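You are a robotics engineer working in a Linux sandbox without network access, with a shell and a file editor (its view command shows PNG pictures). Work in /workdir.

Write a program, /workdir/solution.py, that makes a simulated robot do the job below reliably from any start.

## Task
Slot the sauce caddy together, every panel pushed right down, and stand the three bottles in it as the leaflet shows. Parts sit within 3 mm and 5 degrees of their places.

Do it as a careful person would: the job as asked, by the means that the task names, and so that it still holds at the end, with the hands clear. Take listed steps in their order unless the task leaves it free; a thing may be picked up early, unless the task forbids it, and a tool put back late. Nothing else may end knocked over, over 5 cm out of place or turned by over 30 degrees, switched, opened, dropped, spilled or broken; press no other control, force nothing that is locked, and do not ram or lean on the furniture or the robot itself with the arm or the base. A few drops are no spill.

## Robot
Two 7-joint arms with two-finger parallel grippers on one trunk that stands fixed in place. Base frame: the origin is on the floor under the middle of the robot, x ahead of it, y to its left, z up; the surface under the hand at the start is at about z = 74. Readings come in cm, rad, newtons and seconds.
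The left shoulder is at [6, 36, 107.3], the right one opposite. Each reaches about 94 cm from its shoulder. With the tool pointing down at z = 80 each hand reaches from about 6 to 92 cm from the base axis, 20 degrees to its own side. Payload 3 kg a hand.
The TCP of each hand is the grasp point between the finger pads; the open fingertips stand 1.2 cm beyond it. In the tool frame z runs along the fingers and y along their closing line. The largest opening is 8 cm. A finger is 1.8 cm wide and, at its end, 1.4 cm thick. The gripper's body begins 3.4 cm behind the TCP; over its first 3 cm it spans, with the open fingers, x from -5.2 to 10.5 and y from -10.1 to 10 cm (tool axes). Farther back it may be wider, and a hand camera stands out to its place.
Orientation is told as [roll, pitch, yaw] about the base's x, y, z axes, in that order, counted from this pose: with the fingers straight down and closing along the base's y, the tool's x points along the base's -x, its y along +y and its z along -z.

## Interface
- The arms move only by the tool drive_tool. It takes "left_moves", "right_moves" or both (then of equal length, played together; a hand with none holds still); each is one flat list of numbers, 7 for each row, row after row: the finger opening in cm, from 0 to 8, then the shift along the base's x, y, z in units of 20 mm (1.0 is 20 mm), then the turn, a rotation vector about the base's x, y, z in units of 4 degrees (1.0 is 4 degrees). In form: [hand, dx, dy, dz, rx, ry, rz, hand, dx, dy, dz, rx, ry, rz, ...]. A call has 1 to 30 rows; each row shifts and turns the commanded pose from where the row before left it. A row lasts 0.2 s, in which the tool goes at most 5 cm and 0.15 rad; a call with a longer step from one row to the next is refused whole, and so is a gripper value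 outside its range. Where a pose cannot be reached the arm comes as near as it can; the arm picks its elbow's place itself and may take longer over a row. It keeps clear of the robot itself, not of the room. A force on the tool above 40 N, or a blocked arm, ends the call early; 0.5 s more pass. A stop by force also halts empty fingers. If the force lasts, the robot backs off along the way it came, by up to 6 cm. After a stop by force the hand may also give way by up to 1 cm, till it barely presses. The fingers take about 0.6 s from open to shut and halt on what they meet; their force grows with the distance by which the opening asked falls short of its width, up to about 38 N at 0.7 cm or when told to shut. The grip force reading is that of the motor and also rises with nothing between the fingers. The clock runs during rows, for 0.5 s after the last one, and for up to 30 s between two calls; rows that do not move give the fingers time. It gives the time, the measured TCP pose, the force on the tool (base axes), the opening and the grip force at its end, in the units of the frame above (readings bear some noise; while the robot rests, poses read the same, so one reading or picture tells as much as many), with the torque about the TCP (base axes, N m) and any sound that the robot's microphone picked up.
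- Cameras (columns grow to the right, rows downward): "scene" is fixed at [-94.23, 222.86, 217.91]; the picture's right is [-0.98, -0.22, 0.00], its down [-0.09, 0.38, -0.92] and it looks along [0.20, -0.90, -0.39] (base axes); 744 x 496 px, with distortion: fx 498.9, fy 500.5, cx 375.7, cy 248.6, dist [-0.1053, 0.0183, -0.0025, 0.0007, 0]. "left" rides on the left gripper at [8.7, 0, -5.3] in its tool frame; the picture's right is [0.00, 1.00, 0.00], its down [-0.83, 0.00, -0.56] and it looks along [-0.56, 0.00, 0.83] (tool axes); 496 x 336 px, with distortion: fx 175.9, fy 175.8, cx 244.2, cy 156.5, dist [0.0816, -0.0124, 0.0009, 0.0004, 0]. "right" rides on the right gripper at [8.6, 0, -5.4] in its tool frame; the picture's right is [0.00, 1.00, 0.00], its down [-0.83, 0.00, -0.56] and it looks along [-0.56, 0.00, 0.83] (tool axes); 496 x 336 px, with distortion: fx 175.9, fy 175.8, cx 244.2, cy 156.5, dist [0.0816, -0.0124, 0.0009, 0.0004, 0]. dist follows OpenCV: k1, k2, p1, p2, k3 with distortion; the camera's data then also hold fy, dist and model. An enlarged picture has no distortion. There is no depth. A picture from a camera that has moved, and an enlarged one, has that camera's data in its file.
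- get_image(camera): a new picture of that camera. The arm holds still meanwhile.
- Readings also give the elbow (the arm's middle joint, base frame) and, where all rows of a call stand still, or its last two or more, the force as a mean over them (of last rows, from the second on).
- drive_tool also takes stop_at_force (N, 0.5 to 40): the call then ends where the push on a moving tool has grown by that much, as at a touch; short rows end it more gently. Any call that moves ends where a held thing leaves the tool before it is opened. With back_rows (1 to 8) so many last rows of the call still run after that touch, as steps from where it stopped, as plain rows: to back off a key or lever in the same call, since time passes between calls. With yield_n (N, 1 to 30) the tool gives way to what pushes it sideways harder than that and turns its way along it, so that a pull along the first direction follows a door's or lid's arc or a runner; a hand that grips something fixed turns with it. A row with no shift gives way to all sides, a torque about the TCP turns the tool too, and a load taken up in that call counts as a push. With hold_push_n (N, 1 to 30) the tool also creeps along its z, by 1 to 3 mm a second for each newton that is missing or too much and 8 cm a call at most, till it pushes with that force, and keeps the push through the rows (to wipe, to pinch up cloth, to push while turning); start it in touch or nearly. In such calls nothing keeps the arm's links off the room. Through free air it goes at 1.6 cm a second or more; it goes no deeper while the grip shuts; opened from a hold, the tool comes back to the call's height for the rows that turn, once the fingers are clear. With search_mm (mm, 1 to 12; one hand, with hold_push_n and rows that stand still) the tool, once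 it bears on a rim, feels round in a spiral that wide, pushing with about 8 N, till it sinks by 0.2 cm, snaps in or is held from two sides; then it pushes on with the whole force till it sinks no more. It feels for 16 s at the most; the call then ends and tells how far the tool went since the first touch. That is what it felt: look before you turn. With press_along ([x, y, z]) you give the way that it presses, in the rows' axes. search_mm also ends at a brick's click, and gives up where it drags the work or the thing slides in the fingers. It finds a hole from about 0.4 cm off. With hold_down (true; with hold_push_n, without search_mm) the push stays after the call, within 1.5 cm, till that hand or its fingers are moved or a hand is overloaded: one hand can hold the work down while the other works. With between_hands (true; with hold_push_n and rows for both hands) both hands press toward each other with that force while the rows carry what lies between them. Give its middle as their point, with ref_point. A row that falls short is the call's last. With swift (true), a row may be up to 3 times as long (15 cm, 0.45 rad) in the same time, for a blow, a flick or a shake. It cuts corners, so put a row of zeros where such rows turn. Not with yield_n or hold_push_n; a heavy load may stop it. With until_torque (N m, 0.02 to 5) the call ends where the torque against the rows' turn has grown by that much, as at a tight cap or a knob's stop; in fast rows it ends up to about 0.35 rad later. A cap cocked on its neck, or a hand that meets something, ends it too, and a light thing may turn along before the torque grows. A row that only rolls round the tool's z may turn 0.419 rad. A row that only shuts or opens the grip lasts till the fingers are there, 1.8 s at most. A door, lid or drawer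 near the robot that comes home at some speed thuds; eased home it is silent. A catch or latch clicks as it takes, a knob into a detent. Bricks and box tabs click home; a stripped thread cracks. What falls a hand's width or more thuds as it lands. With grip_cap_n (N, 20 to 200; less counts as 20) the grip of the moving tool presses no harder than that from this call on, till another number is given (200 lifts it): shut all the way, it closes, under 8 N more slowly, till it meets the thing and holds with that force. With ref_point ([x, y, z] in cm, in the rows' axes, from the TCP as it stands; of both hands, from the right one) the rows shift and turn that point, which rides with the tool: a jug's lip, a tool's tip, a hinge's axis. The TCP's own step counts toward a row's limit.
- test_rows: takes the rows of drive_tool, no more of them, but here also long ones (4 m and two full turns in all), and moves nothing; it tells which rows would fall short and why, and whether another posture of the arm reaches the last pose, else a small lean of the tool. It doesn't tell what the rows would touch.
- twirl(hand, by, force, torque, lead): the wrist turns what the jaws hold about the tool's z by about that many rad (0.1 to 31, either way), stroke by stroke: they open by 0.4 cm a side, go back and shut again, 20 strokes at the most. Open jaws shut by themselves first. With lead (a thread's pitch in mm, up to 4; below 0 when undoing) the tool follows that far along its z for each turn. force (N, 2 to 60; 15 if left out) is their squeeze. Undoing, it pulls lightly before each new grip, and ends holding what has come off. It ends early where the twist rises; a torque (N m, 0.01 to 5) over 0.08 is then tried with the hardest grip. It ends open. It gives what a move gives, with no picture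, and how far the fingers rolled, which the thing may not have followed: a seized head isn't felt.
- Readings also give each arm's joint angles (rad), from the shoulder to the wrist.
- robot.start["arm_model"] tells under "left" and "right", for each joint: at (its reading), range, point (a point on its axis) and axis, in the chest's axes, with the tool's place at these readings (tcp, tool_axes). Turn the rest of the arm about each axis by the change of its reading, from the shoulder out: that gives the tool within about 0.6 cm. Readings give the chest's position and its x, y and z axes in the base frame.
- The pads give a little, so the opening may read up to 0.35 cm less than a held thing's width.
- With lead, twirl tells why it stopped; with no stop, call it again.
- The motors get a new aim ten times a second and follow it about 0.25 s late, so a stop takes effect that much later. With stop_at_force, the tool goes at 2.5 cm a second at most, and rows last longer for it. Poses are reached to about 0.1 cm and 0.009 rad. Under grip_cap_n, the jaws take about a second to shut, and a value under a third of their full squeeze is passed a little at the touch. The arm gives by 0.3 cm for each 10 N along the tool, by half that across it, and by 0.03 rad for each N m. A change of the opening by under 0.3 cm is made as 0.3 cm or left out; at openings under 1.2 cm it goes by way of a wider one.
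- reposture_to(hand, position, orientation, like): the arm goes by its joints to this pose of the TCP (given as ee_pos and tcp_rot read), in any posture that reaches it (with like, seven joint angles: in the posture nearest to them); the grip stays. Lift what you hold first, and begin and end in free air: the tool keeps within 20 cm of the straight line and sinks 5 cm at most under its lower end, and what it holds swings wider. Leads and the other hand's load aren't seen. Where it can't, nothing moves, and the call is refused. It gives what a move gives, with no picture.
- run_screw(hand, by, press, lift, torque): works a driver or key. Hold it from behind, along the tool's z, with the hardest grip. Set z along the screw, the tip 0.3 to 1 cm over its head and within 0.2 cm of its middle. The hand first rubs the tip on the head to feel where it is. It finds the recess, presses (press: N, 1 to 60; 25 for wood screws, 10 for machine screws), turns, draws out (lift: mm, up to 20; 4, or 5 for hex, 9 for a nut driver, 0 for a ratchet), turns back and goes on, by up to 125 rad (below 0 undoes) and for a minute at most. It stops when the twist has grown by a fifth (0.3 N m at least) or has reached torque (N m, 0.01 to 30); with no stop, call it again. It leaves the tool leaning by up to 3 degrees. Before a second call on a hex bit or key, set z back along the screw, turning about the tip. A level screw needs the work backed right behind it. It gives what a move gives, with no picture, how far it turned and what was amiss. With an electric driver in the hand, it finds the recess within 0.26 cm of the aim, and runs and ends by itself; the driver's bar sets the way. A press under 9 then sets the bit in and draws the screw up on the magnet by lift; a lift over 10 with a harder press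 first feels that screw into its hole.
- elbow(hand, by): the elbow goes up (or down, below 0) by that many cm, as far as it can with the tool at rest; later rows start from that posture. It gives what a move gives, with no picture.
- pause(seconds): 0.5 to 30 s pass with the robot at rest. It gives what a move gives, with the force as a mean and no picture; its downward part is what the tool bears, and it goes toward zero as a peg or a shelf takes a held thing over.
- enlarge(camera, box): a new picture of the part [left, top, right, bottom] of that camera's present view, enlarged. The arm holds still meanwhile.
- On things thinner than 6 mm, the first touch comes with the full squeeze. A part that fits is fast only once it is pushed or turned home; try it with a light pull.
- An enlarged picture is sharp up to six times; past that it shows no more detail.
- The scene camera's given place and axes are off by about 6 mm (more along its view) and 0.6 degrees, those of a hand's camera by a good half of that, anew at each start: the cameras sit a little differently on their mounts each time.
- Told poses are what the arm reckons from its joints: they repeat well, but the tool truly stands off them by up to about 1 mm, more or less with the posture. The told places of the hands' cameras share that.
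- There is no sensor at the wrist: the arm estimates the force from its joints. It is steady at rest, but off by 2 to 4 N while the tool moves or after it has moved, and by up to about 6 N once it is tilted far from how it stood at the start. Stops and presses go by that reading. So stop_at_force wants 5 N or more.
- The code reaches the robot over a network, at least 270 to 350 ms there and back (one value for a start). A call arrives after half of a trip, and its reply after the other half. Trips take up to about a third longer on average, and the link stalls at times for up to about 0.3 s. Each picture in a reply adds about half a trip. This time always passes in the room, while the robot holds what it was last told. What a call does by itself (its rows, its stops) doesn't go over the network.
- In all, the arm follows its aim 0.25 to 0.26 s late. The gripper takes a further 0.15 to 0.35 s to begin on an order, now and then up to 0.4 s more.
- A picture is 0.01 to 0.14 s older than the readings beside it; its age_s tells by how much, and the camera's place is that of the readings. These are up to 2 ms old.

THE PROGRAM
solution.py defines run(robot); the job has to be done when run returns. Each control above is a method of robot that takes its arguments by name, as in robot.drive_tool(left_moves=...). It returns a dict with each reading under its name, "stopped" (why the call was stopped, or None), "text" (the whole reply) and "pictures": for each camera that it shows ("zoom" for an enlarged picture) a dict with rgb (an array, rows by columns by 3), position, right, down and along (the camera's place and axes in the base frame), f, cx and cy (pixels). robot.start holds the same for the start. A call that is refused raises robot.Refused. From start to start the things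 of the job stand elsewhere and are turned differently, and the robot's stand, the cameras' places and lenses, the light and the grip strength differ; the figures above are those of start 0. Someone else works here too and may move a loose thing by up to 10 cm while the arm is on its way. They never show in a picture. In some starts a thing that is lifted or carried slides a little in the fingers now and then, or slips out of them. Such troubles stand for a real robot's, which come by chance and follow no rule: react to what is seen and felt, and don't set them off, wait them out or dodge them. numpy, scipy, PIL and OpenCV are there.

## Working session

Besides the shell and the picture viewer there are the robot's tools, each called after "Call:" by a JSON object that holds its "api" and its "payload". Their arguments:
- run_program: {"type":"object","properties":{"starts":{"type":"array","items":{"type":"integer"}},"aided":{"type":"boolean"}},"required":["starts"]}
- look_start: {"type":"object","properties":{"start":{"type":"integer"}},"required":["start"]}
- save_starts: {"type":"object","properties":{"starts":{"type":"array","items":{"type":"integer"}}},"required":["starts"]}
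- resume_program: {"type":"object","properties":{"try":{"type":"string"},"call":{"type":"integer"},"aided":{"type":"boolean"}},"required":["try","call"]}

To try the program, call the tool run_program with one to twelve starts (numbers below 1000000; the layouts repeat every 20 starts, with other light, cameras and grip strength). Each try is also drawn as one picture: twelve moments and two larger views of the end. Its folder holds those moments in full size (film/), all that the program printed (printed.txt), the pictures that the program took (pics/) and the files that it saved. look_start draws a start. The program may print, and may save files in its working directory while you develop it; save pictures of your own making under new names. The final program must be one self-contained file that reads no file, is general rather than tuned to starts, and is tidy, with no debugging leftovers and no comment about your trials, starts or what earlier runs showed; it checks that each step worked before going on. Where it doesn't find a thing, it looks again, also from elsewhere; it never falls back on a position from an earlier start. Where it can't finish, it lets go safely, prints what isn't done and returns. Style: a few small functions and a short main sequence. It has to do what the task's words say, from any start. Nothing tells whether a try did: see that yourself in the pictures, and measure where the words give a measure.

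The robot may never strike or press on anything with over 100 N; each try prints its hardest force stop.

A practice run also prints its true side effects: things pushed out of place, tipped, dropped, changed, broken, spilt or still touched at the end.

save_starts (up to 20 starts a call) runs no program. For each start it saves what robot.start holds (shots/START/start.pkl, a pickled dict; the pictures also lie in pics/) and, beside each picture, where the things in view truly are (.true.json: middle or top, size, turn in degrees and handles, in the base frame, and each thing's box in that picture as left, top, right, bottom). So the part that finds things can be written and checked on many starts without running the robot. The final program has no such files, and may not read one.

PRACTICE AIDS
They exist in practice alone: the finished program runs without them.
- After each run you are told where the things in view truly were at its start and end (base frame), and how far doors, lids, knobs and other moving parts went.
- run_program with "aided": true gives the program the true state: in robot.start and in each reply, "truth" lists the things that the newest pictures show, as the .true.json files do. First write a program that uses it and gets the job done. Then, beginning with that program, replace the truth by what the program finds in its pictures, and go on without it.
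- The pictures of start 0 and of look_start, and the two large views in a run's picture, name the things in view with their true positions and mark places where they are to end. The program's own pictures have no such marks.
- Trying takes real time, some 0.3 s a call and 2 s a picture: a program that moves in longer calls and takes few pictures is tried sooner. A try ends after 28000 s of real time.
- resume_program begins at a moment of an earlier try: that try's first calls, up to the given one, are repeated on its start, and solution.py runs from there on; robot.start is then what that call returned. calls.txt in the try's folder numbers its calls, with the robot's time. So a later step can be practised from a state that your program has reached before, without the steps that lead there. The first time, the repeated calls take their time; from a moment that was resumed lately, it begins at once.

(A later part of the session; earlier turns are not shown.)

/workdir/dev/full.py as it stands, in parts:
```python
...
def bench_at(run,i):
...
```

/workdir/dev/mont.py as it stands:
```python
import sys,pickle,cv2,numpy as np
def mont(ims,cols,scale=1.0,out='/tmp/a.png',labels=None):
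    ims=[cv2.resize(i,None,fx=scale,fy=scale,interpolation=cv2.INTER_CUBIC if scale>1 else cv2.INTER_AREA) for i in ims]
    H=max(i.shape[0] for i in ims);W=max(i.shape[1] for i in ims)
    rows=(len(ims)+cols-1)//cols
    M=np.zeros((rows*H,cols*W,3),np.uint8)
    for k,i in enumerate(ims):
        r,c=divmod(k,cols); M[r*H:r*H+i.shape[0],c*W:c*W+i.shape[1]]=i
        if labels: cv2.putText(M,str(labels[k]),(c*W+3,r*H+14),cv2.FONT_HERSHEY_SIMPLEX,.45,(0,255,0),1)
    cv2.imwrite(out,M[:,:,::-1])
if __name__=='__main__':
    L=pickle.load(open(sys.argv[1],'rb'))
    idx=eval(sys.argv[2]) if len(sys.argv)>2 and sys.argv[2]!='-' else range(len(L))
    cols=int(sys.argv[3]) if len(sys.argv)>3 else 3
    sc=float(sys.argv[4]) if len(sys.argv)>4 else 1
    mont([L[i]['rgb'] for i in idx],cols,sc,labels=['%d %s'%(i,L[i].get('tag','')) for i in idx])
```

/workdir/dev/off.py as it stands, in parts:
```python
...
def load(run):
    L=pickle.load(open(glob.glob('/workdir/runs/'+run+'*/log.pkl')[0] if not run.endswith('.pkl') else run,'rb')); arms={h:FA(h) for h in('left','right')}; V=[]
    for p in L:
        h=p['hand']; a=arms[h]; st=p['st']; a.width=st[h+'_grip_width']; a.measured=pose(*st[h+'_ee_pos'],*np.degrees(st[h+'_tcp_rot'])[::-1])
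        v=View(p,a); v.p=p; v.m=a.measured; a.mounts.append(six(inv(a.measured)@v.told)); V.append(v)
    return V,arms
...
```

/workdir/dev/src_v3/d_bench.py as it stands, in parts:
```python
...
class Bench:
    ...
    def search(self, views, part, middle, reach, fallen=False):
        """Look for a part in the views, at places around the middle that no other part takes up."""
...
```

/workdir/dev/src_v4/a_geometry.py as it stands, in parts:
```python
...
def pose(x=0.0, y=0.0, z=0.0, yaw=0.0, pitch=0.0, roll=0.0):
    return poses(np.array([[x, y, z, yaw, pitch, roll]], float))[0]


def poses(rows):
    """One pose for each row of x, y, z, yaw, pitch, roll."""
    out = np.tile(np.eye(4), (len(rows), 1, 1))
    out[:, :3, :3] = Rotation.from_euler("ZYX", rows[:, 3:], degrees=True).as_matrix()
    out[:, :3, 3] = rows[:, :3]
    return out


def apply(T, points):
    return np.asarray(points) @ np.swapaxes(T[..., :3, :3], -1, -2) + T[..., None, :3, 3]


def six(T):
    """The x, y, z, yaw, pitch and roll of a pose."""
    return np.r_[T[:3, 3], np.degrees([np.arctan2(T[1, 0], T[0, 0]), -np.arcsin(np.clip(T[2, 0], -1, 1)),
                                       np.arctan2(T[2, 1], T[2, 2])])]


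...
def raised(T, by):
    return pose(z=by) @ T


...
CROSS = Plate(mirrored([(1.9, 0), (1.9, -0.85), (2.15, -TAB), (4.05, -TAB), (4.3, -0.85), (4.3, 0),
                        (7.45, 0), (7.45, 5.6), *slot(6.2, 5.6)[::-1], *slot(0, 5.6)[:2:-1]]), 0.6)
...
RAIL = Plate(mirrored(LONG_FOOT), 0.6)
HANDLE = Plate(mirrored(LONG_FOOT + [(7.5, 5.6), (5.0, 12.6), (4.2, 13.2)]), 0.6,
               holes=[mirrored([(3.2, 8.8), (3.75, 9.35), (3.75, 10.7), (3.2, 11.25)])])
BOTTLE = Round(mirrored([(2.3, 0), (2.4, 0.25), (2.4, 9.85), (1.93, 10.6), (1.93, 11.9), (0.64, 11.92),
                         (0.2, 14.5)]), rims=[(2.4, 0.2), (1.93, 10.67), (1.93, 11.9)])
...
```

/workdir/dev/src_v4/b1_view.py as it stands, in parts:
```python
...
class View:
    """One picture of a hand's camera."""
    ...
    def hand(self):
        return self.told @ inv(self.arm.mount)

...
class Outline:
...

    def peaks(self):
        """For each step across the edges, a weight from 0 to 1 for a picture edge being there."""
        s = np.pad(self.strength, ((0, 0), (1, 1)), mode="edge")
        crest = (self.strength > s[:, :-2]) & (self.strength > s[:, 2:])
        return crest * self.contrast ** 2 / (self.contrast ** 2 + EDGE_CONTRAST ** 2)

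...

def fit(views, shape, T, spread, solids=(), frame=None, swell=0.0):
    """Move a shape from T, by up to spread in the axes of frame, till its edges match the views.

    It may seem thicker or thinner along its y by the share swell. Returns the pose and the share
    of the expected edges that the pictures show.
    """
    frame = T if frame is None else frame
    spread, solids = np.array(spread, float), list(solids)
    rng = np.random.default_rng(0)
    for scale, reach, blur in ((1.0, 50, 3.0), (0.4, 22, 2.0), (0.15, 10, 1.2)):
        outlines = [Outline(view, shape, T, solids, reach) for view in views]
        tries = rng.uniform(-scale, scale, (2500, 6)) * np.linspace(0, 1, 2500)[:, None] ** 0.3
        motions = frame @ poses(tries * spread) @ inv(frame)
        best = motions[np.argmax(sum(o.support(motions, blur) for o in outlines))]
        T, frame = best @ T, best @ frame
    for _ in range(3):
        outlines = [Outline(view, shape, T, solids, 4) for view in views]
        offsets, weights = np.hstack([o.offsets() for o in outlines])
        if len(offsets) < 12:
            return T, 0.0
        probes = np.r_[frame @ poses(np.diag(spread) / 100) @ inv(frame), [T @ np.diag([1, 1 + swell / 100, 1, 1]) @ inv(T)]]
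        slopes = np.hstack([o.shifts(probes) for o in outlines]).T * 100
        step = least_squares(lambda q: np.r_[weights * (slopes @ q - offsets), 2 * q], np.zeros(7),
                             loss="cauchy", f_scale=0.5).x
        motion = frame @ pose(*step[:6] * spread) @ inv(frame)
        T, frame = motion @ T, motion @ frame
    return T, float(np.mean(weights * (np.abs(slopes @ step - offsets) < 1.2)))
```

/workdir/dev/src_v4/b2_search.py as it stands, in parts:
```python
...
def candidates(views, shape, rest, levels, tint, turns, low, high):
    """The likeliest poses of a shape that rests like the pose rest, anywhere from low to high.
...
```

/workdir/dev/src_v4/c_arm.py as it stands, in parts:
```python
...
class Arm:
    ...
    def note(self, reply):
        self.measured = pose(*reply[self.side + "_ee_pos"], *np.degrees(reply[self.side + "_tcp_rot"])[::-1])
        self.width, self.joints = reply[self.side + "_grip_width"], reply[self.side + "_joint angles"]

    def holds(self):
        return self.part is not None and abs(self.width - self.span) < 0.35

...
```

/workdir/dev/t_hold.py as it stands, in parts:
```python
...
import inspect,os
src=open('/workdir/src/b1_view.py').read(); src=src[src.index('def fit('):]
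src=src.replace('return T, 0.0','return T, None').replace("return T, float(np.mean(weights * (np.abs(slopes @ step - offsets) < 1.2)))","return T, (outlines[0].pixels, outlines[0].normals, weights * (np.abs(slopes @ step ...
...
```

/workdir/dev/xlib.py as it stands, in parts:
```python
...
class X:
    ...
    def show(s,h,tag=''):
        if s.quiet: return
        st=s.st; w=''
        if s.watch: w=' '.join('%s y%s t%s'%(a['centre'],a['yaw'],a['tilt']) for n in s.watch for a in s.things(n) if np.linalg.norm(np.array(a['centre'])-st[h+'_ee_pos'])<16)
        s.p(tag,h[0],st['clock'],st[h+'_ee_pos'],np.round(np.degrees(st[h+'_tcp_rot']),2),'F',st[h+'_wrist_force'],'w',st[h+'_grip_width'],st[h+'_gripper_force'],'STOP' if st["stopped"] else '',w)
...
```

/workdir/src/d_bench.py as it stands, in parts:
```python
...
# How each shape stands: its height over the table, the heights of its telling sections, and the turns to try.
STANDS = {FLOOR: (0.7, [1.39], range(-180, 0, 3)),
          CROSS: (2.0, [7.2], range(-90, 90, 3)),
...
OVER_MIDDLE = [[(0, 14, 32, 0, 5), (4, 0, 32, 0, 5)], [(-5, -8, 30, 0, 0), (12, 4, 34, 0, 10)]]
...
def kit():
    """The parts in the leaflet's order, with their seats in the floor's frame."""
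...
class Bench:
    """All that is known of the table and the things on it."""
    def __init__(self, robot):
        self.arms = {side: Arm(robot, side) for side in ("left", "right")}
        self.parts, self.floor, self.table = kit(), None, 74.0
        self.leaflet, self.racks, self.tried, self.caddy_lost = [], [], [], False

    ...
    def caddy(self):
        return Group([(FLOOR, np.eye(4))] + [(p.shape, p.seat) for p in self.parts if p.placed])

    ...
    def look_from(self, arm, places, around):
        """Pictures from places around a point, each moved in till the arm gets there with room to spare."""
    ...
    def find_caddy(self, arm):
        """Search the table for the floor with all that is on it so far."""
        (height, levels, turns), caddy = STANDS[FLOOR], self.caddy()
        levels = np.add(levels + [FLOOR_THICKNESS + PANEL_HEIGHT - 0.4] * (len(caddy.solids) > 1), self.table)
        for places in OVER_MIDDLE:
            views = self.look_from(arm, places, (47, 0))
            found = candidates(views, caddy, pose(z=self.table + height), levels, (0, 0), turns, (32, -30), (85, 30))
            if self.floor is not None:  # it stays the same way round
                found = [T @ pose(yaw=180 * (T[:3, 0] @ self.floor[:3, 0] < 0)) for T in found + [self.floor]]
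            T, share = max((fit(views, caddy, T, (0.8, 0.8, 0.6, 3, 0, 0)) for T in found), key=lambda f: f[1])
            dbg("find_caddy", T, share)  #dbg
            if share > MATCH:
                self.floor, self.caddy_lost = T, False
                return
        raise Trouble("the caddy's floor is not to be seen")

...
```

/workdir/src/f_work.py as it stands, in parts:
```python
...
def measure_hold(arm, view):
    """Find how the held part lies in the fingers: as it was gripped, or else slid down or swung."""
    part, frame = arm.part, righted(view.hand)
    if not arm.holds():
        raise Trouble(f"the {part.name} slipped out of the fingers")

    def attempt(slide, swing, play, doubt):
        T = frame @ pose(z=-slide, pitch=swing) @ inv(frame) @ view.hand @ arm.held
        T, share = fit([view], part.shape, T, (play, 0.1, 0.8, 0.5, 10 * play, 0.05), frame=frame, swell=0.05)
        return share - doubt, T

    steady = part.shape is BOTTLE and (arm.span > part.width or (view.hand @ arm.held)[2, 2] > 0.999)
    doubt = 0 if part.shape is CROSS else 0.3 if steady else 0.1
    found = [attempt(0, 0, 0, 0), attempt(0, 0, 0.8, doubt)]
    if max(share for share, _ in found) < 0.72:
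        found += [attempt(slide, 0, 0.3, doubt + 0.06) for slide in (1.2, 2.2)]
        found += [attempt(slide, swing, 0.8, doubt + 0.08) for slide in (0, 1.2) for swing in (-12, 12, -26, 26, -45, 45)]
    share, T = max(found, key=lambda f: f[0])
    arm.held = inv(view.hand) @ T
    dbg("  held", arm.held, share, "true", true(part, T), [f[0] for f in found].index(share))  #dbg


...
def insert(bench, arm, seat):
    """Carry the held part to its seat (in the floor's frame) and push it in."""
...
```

```bash
cd /workdir; cat > dev/t_hold2.py <<'E'
import pickle,numpy as np,sys
from numpy.linalg import norm
np.set_printoptions(precision=2,suppress=True,linewidth=200)
D=sum([pickle.load(open('/tmp/hyp%d.pkl'%k,'rb')) for k in (0,1)],[])
def feats(r):
    if r['f'] is None: return dict(share=0,n=0,dshare=0,dn=0,dsum=0,lsum=0,ln=0)
    px,nr,sup,pts=r['f']
    d=norm(px[:,None]-px,axis=2); w=1/np.exp(-.5*(d/4)**2).sum(1)
    w2=1/(np.exp(-.5*(d/4)**2)*(nr@nr.T)**2).sum(1)
    return dict(share=sup.mean(),n=len(sup),sum=sup.sum(),dn=w.sum(),dsum=(w*sup).sum(),dshare=(w*sup).sum()/w.sum(),en=w2.sum(),esum=(w2*sup).sum())
for o in D:
    for r in o['res']: r.update(dict(sum=0,en=0,esum=0)); r.update(feats(r))
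kind=lambda o:{'di':'cross','en':'cross','si':'rail','ha':'handle'}.get(o['name'][:2],'bottle')
SC={'share':lambda r,N:r['share'],'dshare':lambda r,N:r['dshare'],
    'sum/max n':lambda r,N:r['sum']/N['n'],'dsum/max':lambda r,N:r['dsum']/N['dn'],'esum/max':lambda r,N:r['esum']/N['en'],
    'net.3':lambda r,N:(r['sum']-.3*r['n'])/N['n']+.3,'dnet.3':lambda r,N:(r['dsum']-.3*r['dn'])/N['dn']+.3,'enet.3':lambda r,N:(r['esum']-.3*r['en'])/N['en']+.3,'enet.5':lambda r,N:(r['esum']-.5*r['en'])/N['en']+.5,
    'net.5':lambda r,N:(r['sum']-.5*r['n'])/N['n']+.5}
if __name__=='__main__':
  for k in ('cross','rail','handle','bottle'):
    print('==',k)
    for name,f in SC.items():
        M=[]
        for o in D:
            if kind(o)!=k: continue
            R=o['res']; good=[r for r in R if r['err']<.45 and abs(r['tilt']-r['ttilt'])<4]
            if not good: continue
            g=max(good,key=lambda r:r['share'])
            bad=[r for r in R if r['err']>.8 or abs(r['tilt']-r['ttilt'])>8]
            if not bad: continue
            M.append(max(f(r,g) for r in good)-max(f(r,g) for r in bad))
        M=np.sort(M); print('%-10s'%name,len(M),'margin worst',M[:6],'5%% %.2f median %.2f'%(np.percentile(M,5),np.median(M)))
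E
python3 dev/t_hold2.py
```

```text
== cross
share      346 margin worst [-0.15 -0.14 -0.1  -0.1  -0.09 -0.09] 5% -0.05 median 0.08
dshare     346 margin worst [-0.03 -0.02 -0.01  0.    0.01  0.01] 5% 0.06 median 0.23
sum/max n  346 margin worst [-0.27 -0.26 -0.13 -0.11 -0.1  -0.1 ] 5% -0.01 median 0.19
dsum/max   346 margin worst [-0.    0.02  0.02  0.03  0.04  0.05] 5% 0.15 median 0.31
esum/max   346 margin worst [0.03 0.05 0.06 0.06 0.07 0.08] 5% 0.18 median 0.32
net.3      346 margin worst [-0.13 -0.06 -0.05 -0.05 -0.04 -0.04] 5% 0.00 median 0.17
dnet.3     346 margin worst [0.04 0.05 0.06 0.06 0.07 0.07] 5% 0.16 median 0.28
enet.3     346 margin worst [0.05 0.05 0.07 0.09 0.09 0.1 ] 5% 0.16 median 0.30
enet.5     346 margin worst [0.04 0.07 0.07 0.07 0.08 0.09] 5% 0.14 median 0.27
net.5      346 margin worst [-0.04 -0.04 -0.04 -0.02 -0.02 -0.02] 5% 0.00 median 0.13
== rail
share      69 margin worst [-0.12 -0.11 -0.1  -0.08 -0.06 -0.06] 5% -0.07 median 0.01
dshare     69 margin worst [-0.12 -0.03 -0.02 -0.01 -0.   -0.  ] 5% -0.01 median 0.07
sum/max n  69 margin worst [-0.67 -0.56 -0.56 -0.53 -0.48 -0.47] 5% -0.51 median -0.15
dsum/max   69 margin worst [-0.18 -0.12 -0.07 -0.06 -0.06 -0.06] 5% -0.06 median 0.09
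esum/max   69 margin worst [-0.15 -0.07 -0.07 -0.05 -0.04 -0.03] 5% -0.05 median 0.11
net.3      69 margin worst [-0.44 -0.39 -0.38 -0.34 -0.3  -0.3 ] 5% -0.32 median -0.08
dnet.3     69 margin worst [-0.14 -0.08 -0.02 -0.02 -0.01  0.01] 5% -0.01 median 0.13
enet.3     69 margin worst [-0.12 -0.05 -0.03 -0.01  0.01  0.03] 5% -0.00 median 0.13
enet.5     69 margin worst [-0.1  -0.03 -0.01  0.03  0.03  0.03] 5% 0.03 median 0.12
net.5      69 margin worst [-0.29 -0.29 -0.26 -0.24 -0.22 -0.19] 5% -0.23 median -0.05
== handle
share      40 margin worst [-0.05 -0.02 -0.01 -0.01 -0.01 -0.  ] 5% -0.01 median 0.07
dshare     40 margin worst [-0.01 -0.    0.    0.01  0.01  0.02] 5% 0.00 median 0.06
sum/max n  40 margin worst [-0.58 -0.4  -0.13 -0.07 -0.06 -0.05] 5% -0.15 median 0.11
dsum/max   40 margin worst [0.01 0.03 0.04 0.05 0.06 0.06] 5% 0.04 median 0.12
esum/max   40 margin worst [0.01 0.03 0.03 0.05 0.06 0.07] 5% 0.03 median 0.12
net.3      40 margin worst [-0.27 -0.13 -0.09 -0.04 -0.02 -0.01] 5% -0.09 median 0.09
dnet.3     40 margin worst [0.02 0.04 0.05 0.05 0.05 0.05] 5% 0.05 median 0.10
enet.3     40 margin worst [0.   0.04 0.05 0.06 0.06 0.06] 5% 0.05 median 0.10
enet.5     40 margin worst [-0.    0.03  0.04  0.05  0.05  0.05] 5% 0.04 median 0.09
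net.5      40 margin worst [-0.18 -0.06 -0.03 -0.01 -0.    0.01] 5% -0.03 median 0.09
== bottle
share      113 margin worst [-0.1  -0.09 -0.03  0.02  0.03  0.04] 5% 0.04 median 0.19
dshare     113 margin worst [-0.08  0.    0.04  0.05  0.08  0.1 ] 5% 0.10 median 0.23
sum/max n  113 margin worst [-0.13 -0.08 -0.06 -0.    0.03  0.05] 5% 0.06 median 0.17
dsum/max   113 margin worst [-0.07  0.02  0.06  0.07  0.14  0.14] 5% 0.14 median 0.24
esum/max   113 margin worst [-0.07  0.03  0.06  0.06  0.12  0.12] 5% 0.13 median 0.25
net.3      113 margin worst [-0.12 -0.09 -0.05  0.01  0.05  0.06] 5% 0.07 median 0.18
dnet.3     113 margin worst [-0.07  0.01  0.06  0.06  0.11  0.13] 5% 0.13 median 0.24
enet.3     113 margin worst [-0.08  0.02  0.05  0.06  0.12  0.12] 5% 0.13 median 0.24
enet.5     113 margin worst [-0.08  0.01  0.05  0.05  0.11  0.11] 5% 0.12 median 0.24
net.5      113 margin worst [-0.11 -0.09 -0.04  0.02  0.04  0.06] 5% 0.06 median 0.19
```

```bash
cd /workdir; cat > /tmp/t3.py <<'E'
import sys; sys.path.insert(0,'/workdir/dev')
from t_hold2 import *
for k in ('cross','rail','handle','bottle'):
    print('==',k)
    for c in (0,10,25,50):
        f=lambda r:r['esum']/(r['en']+c+1e-9)
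        M=[];G=[];B=[];EN=[];M1=[]
        for o in D:
            if kind(o)!=k: continue
            R=o['res']; good=[r for r in R if r['err']<.45 and abs(r['tilt']-r['ttilt'])<4]
            bad=[r for r in R if r['err']>.8 or abs(r['tilt']-r['ttilt'])>8]
            if not good or not bad: continue
            M.append(max(map(f,good))-max(map(f,bad))); B+=list(map(f,bad))
            if any(r is R[0] for r in good): G.append(f(R[0])); EN.append(R[0]['en']); M1.append(f(R[0])-max(map(f,bad)))
        M=np.sort(M); print('c',c,'en',np.percentile(EN,[5,50,95]).round(),'margin',M[:3],np.percentile(M,[5,50]),'H0 margin',np.sort(M1)[:3],'H0',np.percentile(G,[1,10,50]),'bad',np.percentile(B,[50,90,99,100]))
E
python3 /tmp/t3.py
```

```text
== cross
c 0 en [38. 56. 64.] margin [-0.03 -0.03 -0.03] [0.06 0.23] H0 margin [-0.06 -0.04 -0.03] H0 [0.68 0.78 0.84] bad [0.48 0.65 0.8  0.92]
c 10 en [38. 56. 64.] margin [0.02 0.04 0.04] [0.11 0.23] H0 margin [0.01 0.01 0.04] H0 [0.59 0.66 0.71] bad [0.38 0.51 0.6  0.68]
c 25 en [38. 56. 64.] margin [0.02 0.04 0.04] [0.09 0.19] H0 margin [0.01 0.02 0.04] H0 [0.48 0.53 0.57] bad [0.29 0.39 0.46 0.53]
c 50 en [38. 56. 64.] margin [0.02 0.03 0.03] [0.08 0.16] H0 margin [-0.01  0.02  0.03] H0 [0.36 0.4  0.44] bad [0.21 0.29 0.34 0.38]
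== rail
c 0 en [30. 31. 40.] margin [-0.08 -0.04 -0.02] [-0.    0.08] H0 margin [-0.12 -0.07 -0.05] H0 [0.75 0.82 0.88] bad [0.66 0.8  0.9  0.94]
c 10 en [30. 31. 40.] margin [-0.07 -0.01  0.01] [0.03 0.08] H0 margin [-0.05 -0.02 -0.02] H0 [0.57 0.62 0.67] bad [0.49 0.58 0.64 0.67]
c 25 en [30. 31. 40.] margin [-0.06 -0.02 -0.01] [0.01 0.07] H0 margin [-0.05 -0.03 -0.02] H0 [0.42 0.45 0.49] bad [0.34 0.42 0.47 0.5 ]
c 50 en [30. 31. 40.] margin [-0.05 -0.02 -0.01] [0.   0.05] H0 margin [-0.04 -0.03 -0.02] H0 [0.29 0.31 0.34] bad [0.23 0.29 0.33 0.35]
== handle
c 0 en [47. 53. 77.] margin [-0.01  0.    0.01] [0.01 0.06] H0 margin [-0.01 -0.01 -0.01] H0 [0.67 0.75 0.82] bad [0.62 0.78 0.87 0.9 ]
c 10 en [47. 53. 77.] margin [-0.01  0.02  0.02] [0.02 0.06] H0 margin [-0.01 -0.01  0.  ] H0 [0.58 0.63 0.71] bad [0.5  0.64 0.72 0.75]
c 25 en [47. 53. 77.] margin [-0.    0.02  0.03] [0.03 0.06] H0 margin [-0.   -0.    0.01] H0 [0.48 0.51 0.58] bad [0.39 0.51 0.57 0.6 ]
c 50 en [47. 53. 77.] margin [0.   0.02 0.02] [0.02 0.05] H0 margin [-0.    0.    0.02] H0 [0.37 0.38 0.44] bad [0.28 0.38 0.42 0.45]
== bottle
c 0 en [52. 56. 61.] margin [-0.08  0.01  0.04] [0.1  0.23] H0 margin [-0.1  -0.08 -0.03] H0 [0.51 0.6  0.71] bad [0.44 0.56 0.63 0.86]
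c 10 en [52. 56. 61.] margin [-0.07  0.01  0.04] [0.1 0.2] H0 margin [-0.07 -0.02 -0.02] H0 [0.43 0.51 0.6 ] bad [0.36 0.46 0.52 0.74]
c 25 en [52. 56. 61.] margin [-0.06  0.01  0.03] [0.09 0.17] H0 margin [-0.06 -0.01 -0.01] H0 [0.35 0.41 0.49] bad [0.28 0.37 0.42 0.6 ]
c 50 en [52. 56. 61.] margin [-0.04  0.01  0.03] [0.07 0.13] H0 margin [-0.04 -0.01 -0.01] H0 [0.27 0.31 0.38] bad [0.21 0.28 0.32 0.47]
```

```bash
cd /workdir; python3 - <<'E'
def sub(f,a,b):
    s=open(f).read(); assert s.count(a)==1,(f,a,s.count(a)); open(f,'w').write(s.replace(a,b))
B='src/b1_view.py'; F='src/f_work.py'
sub(B,'''def fit(views, shape, T, spread, solids=(), frame=None, swell=0.0):
    """Move a shape from T, by up to spread in the axes of frame, till its edges match the views.

    It may seem thicker or thinner along its y by the share swell. Returns the pose and the share
    of the expected edges that the pictures show.
    """
''','''def fit(views, shape, T, spread, solids=(), frame=None, edge_on=False):
    """Move a shape from T, by up to spread in the axes of frame, till its edges match the views.

    Returns the pose and the share of the expected edges that the pictures show. A shape that is
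    seen edge_on from close by may seem a little thicker or thinner, edges of it that fall on one
    another count once, and a pose that shows few edges counts less.
    """
''')
sub(B,'''        probes = np.r_[frame @ poses(np.diag(spread) / 100) @ inv(frame), [T @ np.diag([1, 1 + swell / 100, 1, 1]) @ inv(T)]]
''','''        swell = T @ np.diag([1, 1 + 0.0005 * edge_on, 1, 1]) @ inv(T)
        probes = np.r_[frame @ poses(np.diag(spread) / 100) @ inv(frame), [swell]]
''')
sub(B,'''    return T, float(np.mean(weights * (np.abs(slopes @ step - offsets) < 1.2)))
''','''    shown = weights * (np.abs(slopes @ step - offsets) < 1.2)
    if edge_on:
        counts = np.hstack([o.distinctness() for o in outlines])
        return T, shown @ counts / (counts.sum() + 10)
    return T, shown.mean()
''')
sub(B,'''    def peaks(self):''','''    def distinctness(self):
        """For each edge point, one over the number of those that lie on it in the picture."""
        near = np.exp(-0.5 * (norm(self.pixels[:, None] - self.pixels, axis=2) / 4) ** 2)
        return 1 / np.maximum((near * (self.normals @ self.normals.T) ** 2).sum(1), 1)

    def peaks(self):''')
s=open(F).read(); a=s.index('    def attempt(slide'); b=s.index('    share, T = max(found')
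s=s[:a]+'''    def attempt(slide, swing, play, doubt):
        T = frame @ pose(z=-slide, pitch=swing) @ inv(frame) @ view.hand @ arm.held
        T, share = fit([view], part.shape, T, (play, 0.1, 0.8, 0.5, 10 * play, 0.05), frame=frame, edge_on=True)
        return share - doubt, T

    steady = part.shape is BOTTLE and (arm.span > part.width or (view.hand @ arm.held)[2, 2] > 0.999)
    doubt = 0.01 if part.shape is CROSS else 0.18 if steady else 0.07
    found = [attempt(0, 0, 0, 0), attempt(0, 0, 0.8, doubt)]
    found += [attempt(slide, 0, 0.3, doubt + 0.04) for slide in (1.2, 2.2)]
    found += [attempt(slide, swing, 0.8, doubt + 0.05) for slide in (0, 1.2) for swing in (-12, 12, -26, 26, -45, 45)]
'''+s[b:]
open(F,'w').write(s)
E
cat > dev/t_hold3.py <<'E'
# replays measure_hold over logged sequences; prints those with a true change or a wrong result
exec(open('/workdir/dev/full.py').read())
S=pickle.load(open('/tmp/holds.pkl','rb')); b=Bench(FakeRobot); CZ={CROSS:2.25,RAIL:2.8,HANDLE:6.6,BOTTLE:7.25}
k,n=int(sys.argv[1]),int(sys.argv[2]); IDX=[0]
def dbg(*a): IDX[0]=a[-1]
t0=time.process_time(); cnt=0; E={}
for si,s in enumerate(S):
    if si%n!=k: continue
    if len(sys.argv)>3 and not any(a in s['run']+':'+s['pics'][0]['tag'] for a in sys.argv[3:]): continue
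    part=[p for p in b.parts if p.name==s['name']][0]; row=[]; flag=len(sys.argv)>3
    for j,p in enumerate(s['pics'][:5]):
        st=p['state']
        if not st: break
        a=b.arms[p['hand']]; q=st['arms'][p['hand']]; a.camera_error=q['camera_error']; a.wood=q['wood']; a.mounts=[six(q['mount'])]; a.note(p['st']); view=View(p,a)
        if j==0:
            if q.get('held') is not None: a.held=q['held']
            elif s['pre'] is not None: a.held=inv(raised(a.measured,-3))@s['pre']; a.held=pose(y=-apply(a.held,[part.shape.middle])[0,1])@a.held
            else: break
        a.part=part; a.span=a.width if a.width>.9 and abs(a.width-part.width)>.35 else part.width
        L=[t for t in p['truth'] if t['name']==part.name]
        try: measure_hold(a,view); cnt+=1
        except Trouble: break
        if not L: continue
        def err(H):
            T=view.hand@H; c=apply(T,[(0,0,CZ[part.shape])])[0]; t=min(L,key=lambda t:norm(c-t['centre'])); return norm(c-t['centre']),abs(np.degrees(np.arccos(np.clip(T[2,2],-1,1)))-t['tilt'])
        new,old=err(a.held),err(s['est'][j][0]); row.append('#%d %.1f/%.0f (old %.1f/%.0f)'%(IDX[0],*new,*old)); flag|=IDX[0]>1 or new[0]>.5 or old[0]>.5
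        E.setdefault(part.name[:2],[]).append(new+old)
    if flag: print(s['run'],s['pics'][0]['tag'],part.name[:4],' '.join(row),flush=True)
print('cpu each %.1f'%((time.process_time()-t0)/max(cnt,1)),{k:(len(v),np.mean(v,0).round(2).tolist()) for k,v in E.items()})
E
OMP_NUM_THREADS=1 timeout 570 python3 dev/t_hold3.py 0 1 start11:c242 start12:c322 start12:c406 start14:c401 start2:c156 start6:c434 start43:c340 start41:c472 start57:c72 start55:c372
```

```text
021_start11 c242 side #3 0.1/0 (old 0.3/1) #0 0.1/0 (old 0.3/1) #0 0.2/0 (old 0.8/1) #0 0.3/0 (old 0.5/3)
021_start12 c322 ketc #0 3.9/1 (old 0.2/1) #0 4.2/0 (old 0.2/0) #5 4.1/19 (old 0.3/1)
021_start12 c406 ketc #0 3.6/1 (old 0.4/1) #0 3.1/1 (old 0.4/1) #3 0.2/0 (old 0.4/0)
021_start14 c401 ketc #0 3.6/1 (old 3.8/41) #0 3.0/22 (old 0.4/2) #0 3.9/11 (old 0.4/2) #1 4.6/17 (old 0.3/1) #11 3.4/31 (old 0.1/0)
021_start2 c156 end  #3 0.2/0 (old 0.2/1) #3 0.2/0 (old 1.6/1) #1 0.2/1 (old 1.2/1) #1 0.2/1 (old 1.2/0) #1 0.1/2 (old 1.3/0)
021_start6 c434 ketc #3 0.4/6 (old 0.5/5) #0 0.8/2 (old 0.7/3)
022_start43 c340 side #0 0.2/0 (old 0.1/0) #0 0.1/0 (old 0.1/0) #1 0.2/0 (old 0.2/0)
023_start41 c472 must #0 0.2/0 (old 0.2/0) #0 0.2/1 (old 0.2/1) #0 0.0/1 (old 0.0/1)
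027_start55 c372 must #0 0.5/1 (old 5.1/46) #0 0.5/1 (old 5.1/46) #0 0.6/2 (old 0.5/1)
028_start57 c72 divi #0 0.2/1 (old 1.7/40) #1 0.2/0 (old 1.6/36) #1 0.2/0 (old 1.6/43) #7 0.5/0 (old 1.9/17) #5 0.6/1 (old 1.9/12)
cpu each 1.5 {'si': (7, [0.14, 0.17, 0.32, 0.88]), 'ke': (13, [2.96, 8.57, 0.62, 4.37]), 'en': (5, [0.16, 0.78, 1.09, 0.56]), 'mu': (6, [0.35, 0.97, 1.85, 15.88]), 'di': (5, [0.34, 0.38, 1.74, 29.53])}
```

```bash
cd /workdir; python3 - <<'E'
f='dev/t_hold3.py'; s=open(f).read()
s=s.replace("            elif s['pre'] is not None: a.held=inv(raised(a.measured,-3))@s['pre']; a.held=pose(y=-apply(a.held,[part.shape.middle])[0,1])@a.held\n            else: break\n","            else: a.held=s['est'][0][0]\n")
open(f,'w').write(s)
E
(OMP_NUM_THREADS=1 timeout 5000 python3 dev/t_hold3.py 0 2 > /tmp/th0.txt 2>&1 &) ; (OMP_NUM_THREADS=1 timeout 5000 python3 dev/t_hold3.py 1 2 > /tmp/th1.txt 2>&1 &); 
grep "  pic \|find_caddy" runs/028_start58/log.txt | awk -F'|' '$1>=389 && $1<=405' | cut -c1-120;  grep "  pic \|find_caddy" runs/028_start60/log.txt | awk -F'|' '$1>=426 && $1<=442' | cut -c1-120; grep "  pic \|find_caddy" runs/028_start61/log.txt | awk -F'|' '$1>=435 && $1<=452' | cut -c1-120
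```

```text
389|830   pic 89 left
395|845   pic 90 right
398|849   pic 91 right
398|849 find_caddy [ 63.17 -18.82  74.25 -93.88  -0.     0.  ] 0.36
401|872   pic 92 right
404|876   pic 93 right
404|876 find_caddy [ 63.29 -19.01  74.28 -94.19  -0.     0.  ] 0.37
426|846   pic 103 left
432|860   pic 104 right
435|863   pic 105 right
435|863 find_caddy [  61.83   -2.52   74.99 -170.86   -0.      0.  ] 0.35
438|887   pic 106 right
441|891   pic 107 right
441|891 find_caddy [  61.84   -2.26   74.45 -174.44   -0.      0.  ] 0.35
435|887   pic 104 left
442|904   pic 105 right
445|908   pic 106 right
445|908 find_caddy [ 60.84 -10.23  74.64 -81.58  -0.     0.  ] 0.34
450|938   pic 107 right
```

```bash
cd /workdir; python3 - <<'E'
def sub(f,a,b):
    s=open(f).read(); assert s.count(a)==1,(f,a,s.count(a)); open(f,'w').write(s.replace(a,b))
D='src/d_bench.py'
sub(D,"FLOOR: (0.7, [1.39], range(-180, 0, 3))","FLOOR: (0.7, [1.39], range(-90, 90, 3))")
sub(D,"kit(), None, 74.0","kit(), pose(yaw=-90), 74.0")
s=open(D).read(); a=s.index('        for places in OVER_MIDDLE:'); b=s.index('            T, share = max((fit(views, caddy')
s=s[:a]+'''        turns = np.add(turns, six(self.floor)[3])  # it stays the same way round
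        for places in OVER_MIDDLE:
            views = self.look_from(arm, places, (47, 0))
            found = candidates(views, caddy, pose(z=self.table + height), levels, (0, 0), turns, (32, -30), (85, 30))
            found.append(self.floor)
'''+s[b:]
open(D,'w').write(s)
E
cat > /tmp/fc.py <<'E'
exec(open('/workdir/dev/full.py').read())
for run,pics in [('028_start58',[90,91,92,93]),('028_start60',[104,105,106,107]),('028_start61',[105,106,107,108])]:
    b,V=bench_at(run,pics[0]); st=V[pics[0]].p['state']
    for p,q in zip(b.parts,st['parts']): p.seat=q['seat']
    print(run,[ (t['centre'],t.get('yaw',t.get('turn'))) for t in V[pics[0]].p['truth'] if 'floor' in t['name']])
    for pair in (pics[:2],pics[2:]):
        Bench.look_from=lambda s,*a:[V[i] for i in pair]; OVER_MIDDLE[1:]=[]; b.floor=st['floor']
        try: b.find_caddy(b.arms['right'])
        except Trouble: pass
    del V
E
time python3 /tmp/fc.py
```

```text
028_start58 [([63.3, -16.2, 74.7], -86.0)]
find_caddy [ 63.17 -18.82  74.25 -93.88  -0.     0.  ] 0.36
find_caddy [ 63.29 -19.01  74.28 -94.19  -0.     0.  ] 0.37
028_start60 [([62.8, -0.5, 74.7], 14.0)]
find_caddy [  61.83   -2.52   74.99 -170.86   -0.      0.  ] 0.35
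find_caddy [  62.85   -0.54   74.68 -166.01   -0.      0.  ] 0.78
028_start61 [([58.0, -9.8, 74.7], -92.0)]
find_caddy [ 60.84 -10.23  74.64 -81.58  -0.     0.  ] 0.34
find_caddy [ 61.76  -9.67  74.17 -75.22  -0.     0.  ] 0.35
real	3m52.314s
user	1m58.313s
sys	0m25.853s
```

```bash
cd /workdir; cat > dev/mkfc.py <<'E'
import re,glob,pickle,sys,numpy as np
out=[]
for d in sorted(sum([glob.glob('/workdir/runs/'+p+'*/log.txt') for p in sys.argv[1:]],[])):
    L=None; pic=None; begun=False; n=0
    for l in open(d):
        m=re.search(r'  pic (\d+)',l)
        if m: pic=int(m[1])
        if '=====' in l: begun=True
        if 'find_caddy' in l and begun:
            L=L or pickle.load(open(d[:-3]+'pkl','rb')); st=L[pic]['state']
            if st['arms'][L[pic]['hand']]['part']: continue
            k=sum(p['placed'] for p in st['parts'])
            if sum(o['run']==d and o['k']==k for o in out)<2: out.append(dict(run=d,k=k,pics=L[pic-1:pic+1],old=l.split()[-1]))
pickle.dump(out,open('/tmp/fc.pkl','wb')); print([(o['run'].split('/')[-2][-2:],o['k'],o['old']) for o in out])
E
python3 dev/mkfc.py 027 028; python3 dev/mont.py runs/028_start58/log.pkl "[90,91,92,93]" 2 1.3
```

```text
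[('52', np.int64(6), '0.71'), ('53', np.int64(2), '0.78'), ('54', np.int64(3), '0.75'), ('55', np.int64(1), '0.76'), ('56', np.int64(0), '0.91'), ('56', np.int64(4), '0.72'), ('57', np.int64(0), '0.9'), ('58', np.int64(0), '0.87'), ('58', np.int64(1), '0.73'), ('58', np.int64(8), '0.36'), ('58', np.int64(8), '0.37'), ('59', np.int64(0), '0.83'), ('59', np.int64(1), '0.74'), ('59', np.int64(7), '0.66'), ('60', np.int64(0), '0.91'), ('60', np.int64(5), '0.7'), ('60', np.int64(9), '0.35'), ('60', np.int64(9), '0.35'), ('61', np.int64(0), '0.82'), ('61', np.int64(1), '0.78'), ('61', np.int64(8), '0.34'), ('61', np.int64(8), '0.72')]
```

View /tmp/a.png

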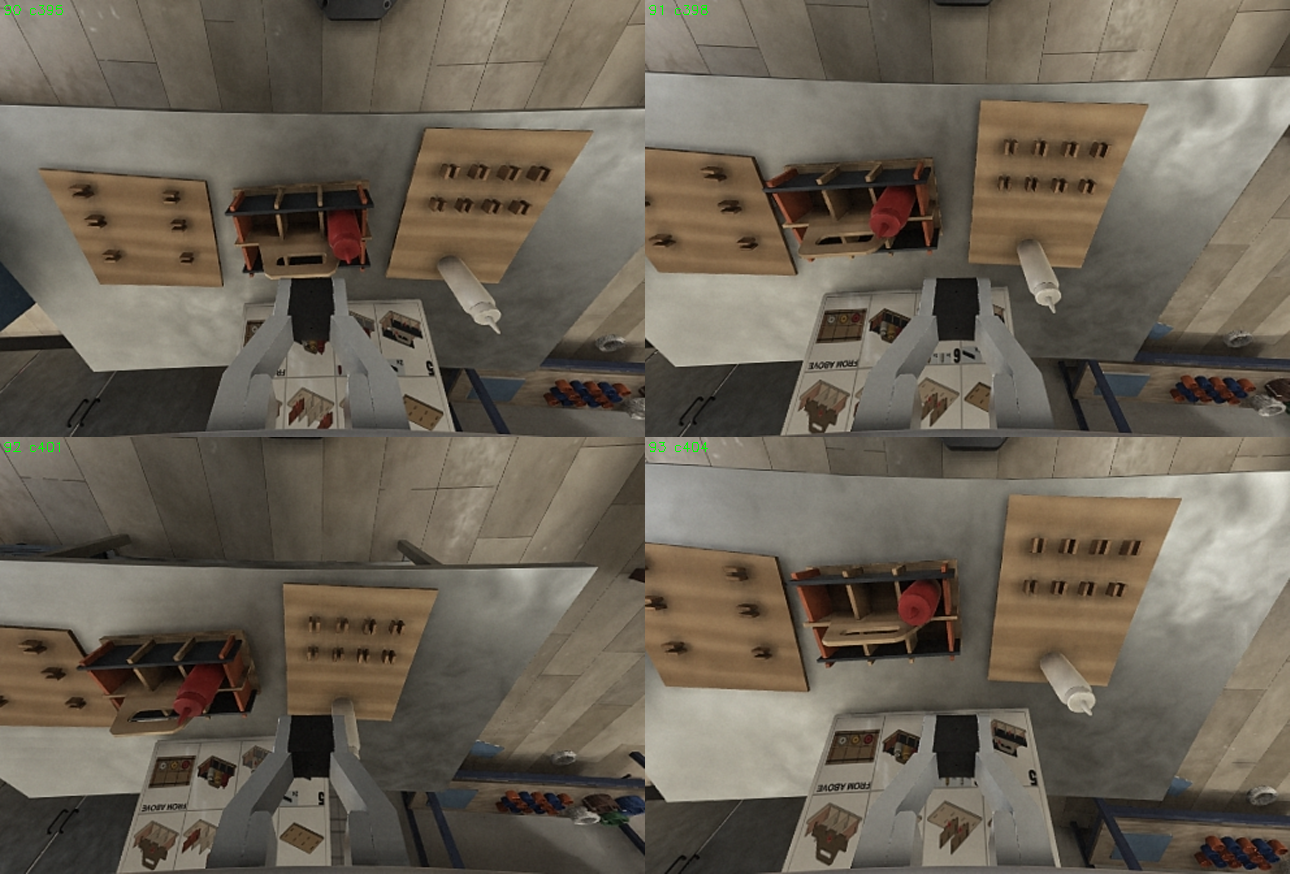

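```bash
cd /workdir; cat > /tmp/fc.py <<'E'
exec(open('/workdir/dev/full.py').read())
like0=likeness
for o in pickle.load(open('/tmp/fc.pkl','rb')):
    if o['k']==0: continue
    st=o['pics'][1]['state']; b=Bench(FakeRobot); b.floor=st['floor']; b.table=st['table']
    for p,q in zip(b.parts,st['parts']): p.placed=q['placed']
    V=[]
    for p in o['pics']:
        a=b.arms[p['hand']]; s=st['arms'][p['hand']]; a.camera_error=s['camera_error']; a.wood=s['wood']; a.mounts=[six(s['mount'])]; a.note(p['st']); V.append(View(p,a))
    t=[t for p in o['pics'] for t in p['truth'] if 'floor' in t['name']][0]; yaw=t.get('yaw',t.get('turn')); out=[]
    turns=np.add(range(-45,45,3),six(b.floor)[3]); low,high=b.floor[:2,3]-15,b.floor[:2,3]+15
    for levels,col in [([1.39,6.6],1),([1.39,6.6],0),([6.95],0),([1.39,6.95],0),([6.95],1)]:
        likeness=like0 if col else (lambda t,_:np.ones(t.shape[:-1],np.float32))
        C=candidates(V,b.caddy(),pose(z=b.table+.7),np.add(levels,b.table),(0,0),turns,low,high)
        e=[(norm(T[:2,3]-t['centre'][:2]),abs((six(T)[3]-yaw+90)%180-90)) for T in C]; i=int(np.argmin([x+y/5 for x,y in e]))
        out.append('#%d %.1f/%.0f'%(i,*e[i]))
    print(o['run'].split('/')[-2],o['k'],o['old'],' | '.join(out),flush=True)
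E
time OMP_NUM_THREADS=1 timeout 570 python3 /tmp/fc.py; cat /tmp/th0.txt /tmp/th1.txt
```

```text
027_start52 6 0.71 #0 0.1/1 | #0 0.1/1 | #0 0.2/1 | #0 0.2/1 | #0 0.2/1
027_start53 2 0.78 #0 0.1/1 | #0 0.1/1 | #0 0.1/1 | #0 0.1/1 | #0 0.1/1
027_start54 3 0.75 #0 0.3/0 | #0 0.1/0 | #1 0.1/0 | #0 0.1/0 | #0 0.1/0
027_start55 1 0.76 #0 0.2/0 | #0 0.2/0 | #0 0.1/0 | #0 0.1/0 | #0 0.1/0
028_start56 4 0.72 #0 0.4/1 | #0 0.4/1 | #0 0.2/1 | #0 0.3/1 | #1 0.2/1
028_start58 1 0.73 #0 0.0/0 | #0 0.0/0 | #1 0.3/0 | #0 0.0/0 | #1 0.3/0
028_start58 8 0.36 #0 0.3/1 | #0 0.3/1 | #0 0.1/1 | #0 0.2/1 | #1 0.1/1
028_start58 8 0.37 #0 0.3/1 | #0 0.3/1 | #0 0.1/1 | #0 0.1/1 | #1 0.2/1
028_start59 1 0.74 #0 0.0/1 | #0 0.0/1 | #0 0.2/1 | #0 0.2/1 | #0 0.2/1
028_start59 7 0.66 #0 0.2/1 | #0 0.2/1 | #0 0.2/1 | #0 0.2/1 | #0 0.2/1
028_start60 5 0.7 #0 0.4/1 | #0 0.4/1 | #0 0.3/1 | #0 0.3/1 | #0 0.3/1
028_start60 9 0.35 #0 0.4/1 | #0 0.4/1 | #0 0.1/1 | #0 0.1/1 | #1 0.2/1
028_start60 9 0.35 #0 0.1/1 | #0 0.1/1 | #0 0.1/1 | #0 0.1/1 | #1 0.1/1
028_start61 1 0.78 #0 0.1/1 | #0 0.1/1 | #0 0.1/1 | #0 0.1/1 | #0 0.2/2
028_start61 8 0.34 #0 0.1/2 | #0 0.1/2 | #0 0.1/1 | #0 0.1/1 | #1 0.1/1
028_start61 8 0.72 #0 0.2/1 | #0 0.1/1 | #0 0.1/1 | #0 0.1/1 | #1 0.1/1
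021_start11 c242 side #0 0.3/1 (old 0.3/1) #0 0.4/1 (old 0.3/1) #0 0.3/0 (old 0.8/1) #0 0.5/2 (old 0.5/3)
021_start13 c204 side #0 1.0/0 (old 1.0/0) #0 1.0/1 (old 0.1/0) #1 0.1/0 (old 0.5/2) #0 0.0/0 (old 0.3/1)
021_start14 c140 divi #1 0.2/0 (old 0.6/3) #0 0.2/0 (old 0.1/0) #0 0.2/0 (old 0.2/0)
021_start1 c243 side #0 0.1/1 (old 0.1/1) #0 0.1/1 (old 0.5/2) #0 0.1/0 (old 0.6/0)
021_start1 c398 mayo #0 0.1/0 (old 0.2/0) #0 0.2/0 (old 0.5/0) #0 0.2/1 (old 0.5/1)
021_start11 c219 hand #0 0.5/2 (old 0.5/2) #0 0.5/1 (old 0.2/0) #0 0.5/1 (old 0.2/1)
021_start12 c152 end  #5 0.2/0 (old 0.2/5) #0 0.2/1 (old 0.2/5) #0 0.2/1 (old 0.2/5)
021_start12 c427 must #0 0.1/0 (old 0.1/0) #0 0.3/0 (old 0.2/0) #4 0.2/1 (old 0.2/1) #0 0.2/1 (old 0.3/1)
021_start13 c181 hand #0 0.7/1 (old 0.7/1) #1 0.1/0 (old 0.0/0) #0 0.2/0 (old 0.2/0)
021_start14 c340 ketc #0 0.6/2 (old 0.5/2) #0 0.6/2 (old 0.5/2) #0 0.5/2 (old 0.4/2)
021_start14 c401 ketc #0 3.7/41 (old 3.8/41) #13 0.6/1 (old 0.4/2) #1 0.3/1 (old 0.4/2) #0 0.3/1 (old 0.3/1) #1 0.2/1 (old 0.1/0)
021_start14 c529 must #0 0.2/0 (old 0.2/0) #0 0.2/0 (old 0.2/0) #0 0.1/1 (old 0.5/2)
real	1m20.213s
user	0m48.802s
sys	0m0.946s
```

```bash
cd /workdir; ls; wc -l src/*; cat /tmp/th0.txt /tmp/th1.txt | tail -100; pgrep -af t_hold3
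```

```text
build.sh
dev
pics
runs
shots
solution.py
src
start0
  258 src/a_geometry.py
  147 src/b1_view.py
  171 src/b2_search.py
  151 src/c_arm.py
  264 src/d_bench.py
  225 src/e_plan.py
  408 src/f_work.py
 1624 total
021_start11 c242 side #0 0.3/1 (old 0.3/1) #0 0.4/1 (old 0.3/1) #0 0.3/0 (old 0.8/1) #0 0.5/2 (old 0.5/3)
021_start13 c204 side #0 1.0/0 (old 1.0/0) #0 1.0/1 (old 0.1/0) #1 0.1/0 (old 0.5/2) #0 0.0/0 (old 0.3/1)
021_start14 c140 divi #1 0.2/0 (old 0.6/3) #0 0.2/0 (old 0.1/0) #0 0.2/0 (old 0.2/0)
021_start1 c243 side #0 0.1/1 (old 0.1/1) #0 0.1/1 (old 0.5/2) #0 0.1/0 (old 0.6/0)
021_start1 c398 mayo #0 0.1/0 (old 0.2/0) #0 0.2/0 (old 0.5/0) #0 0.2/1 (old 0.5/1)
021_start11 c219 hand #0 0.5/2 (old 0.5/2) #0 0.5/1 (old 0.2/0) #0 0.5/1 (old 0.2/1)
021_start12 c152 end  #5 0.2/0 (old 0.2/5) #0 0.2/1 (old 0.2/5) #0 0.2/1 (old 0.2/5)
021_start12 c427 must #0 0.1/0 (old 0.1/0) #0 0.3/0 (old 0.2/0) #4 0.2/1 (old 0.2/1) #0 0.2/1 (old 0.3/1)
021_start13 c181 hand #0 0.7/1 (old 0.7/1) #1 0.1/0 (old 0.0/0) #0 0.2/0 (old 0.2/0)
021_start14 c340 ketc #0 0.6/2 (old 0.5/2) #0 0.6/2 (old 0.5/2) #0 0.5/2 (old 0.4/2)
021_start14 c401 ketc #0 3.7/41 (old 3.8/41) #13 0.6/1 (old 0.4/2) #1 0.3/1 (old 0.4/2) #0 0.3/1 (old 0.3/1) #1 0.2/1 (old 0.1/0)
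021_start14 c529 must #0 0.2/0 (old 0.2/0) #0 0.2/0 (old 0.2/0) #0 0.1/1 (old 0.5/2)
021_start17 c270 ketc #0 0.2/0 (old 0.2/0) #0 0.1/1 (old 0.2/1) #0 0.2/1 (old 0.8/1)
6933 timeout 5000 python3 dev/t_hold3.py 0 2
6935 timeout 5000 python3 dev/t_hold3.py 1 2
```

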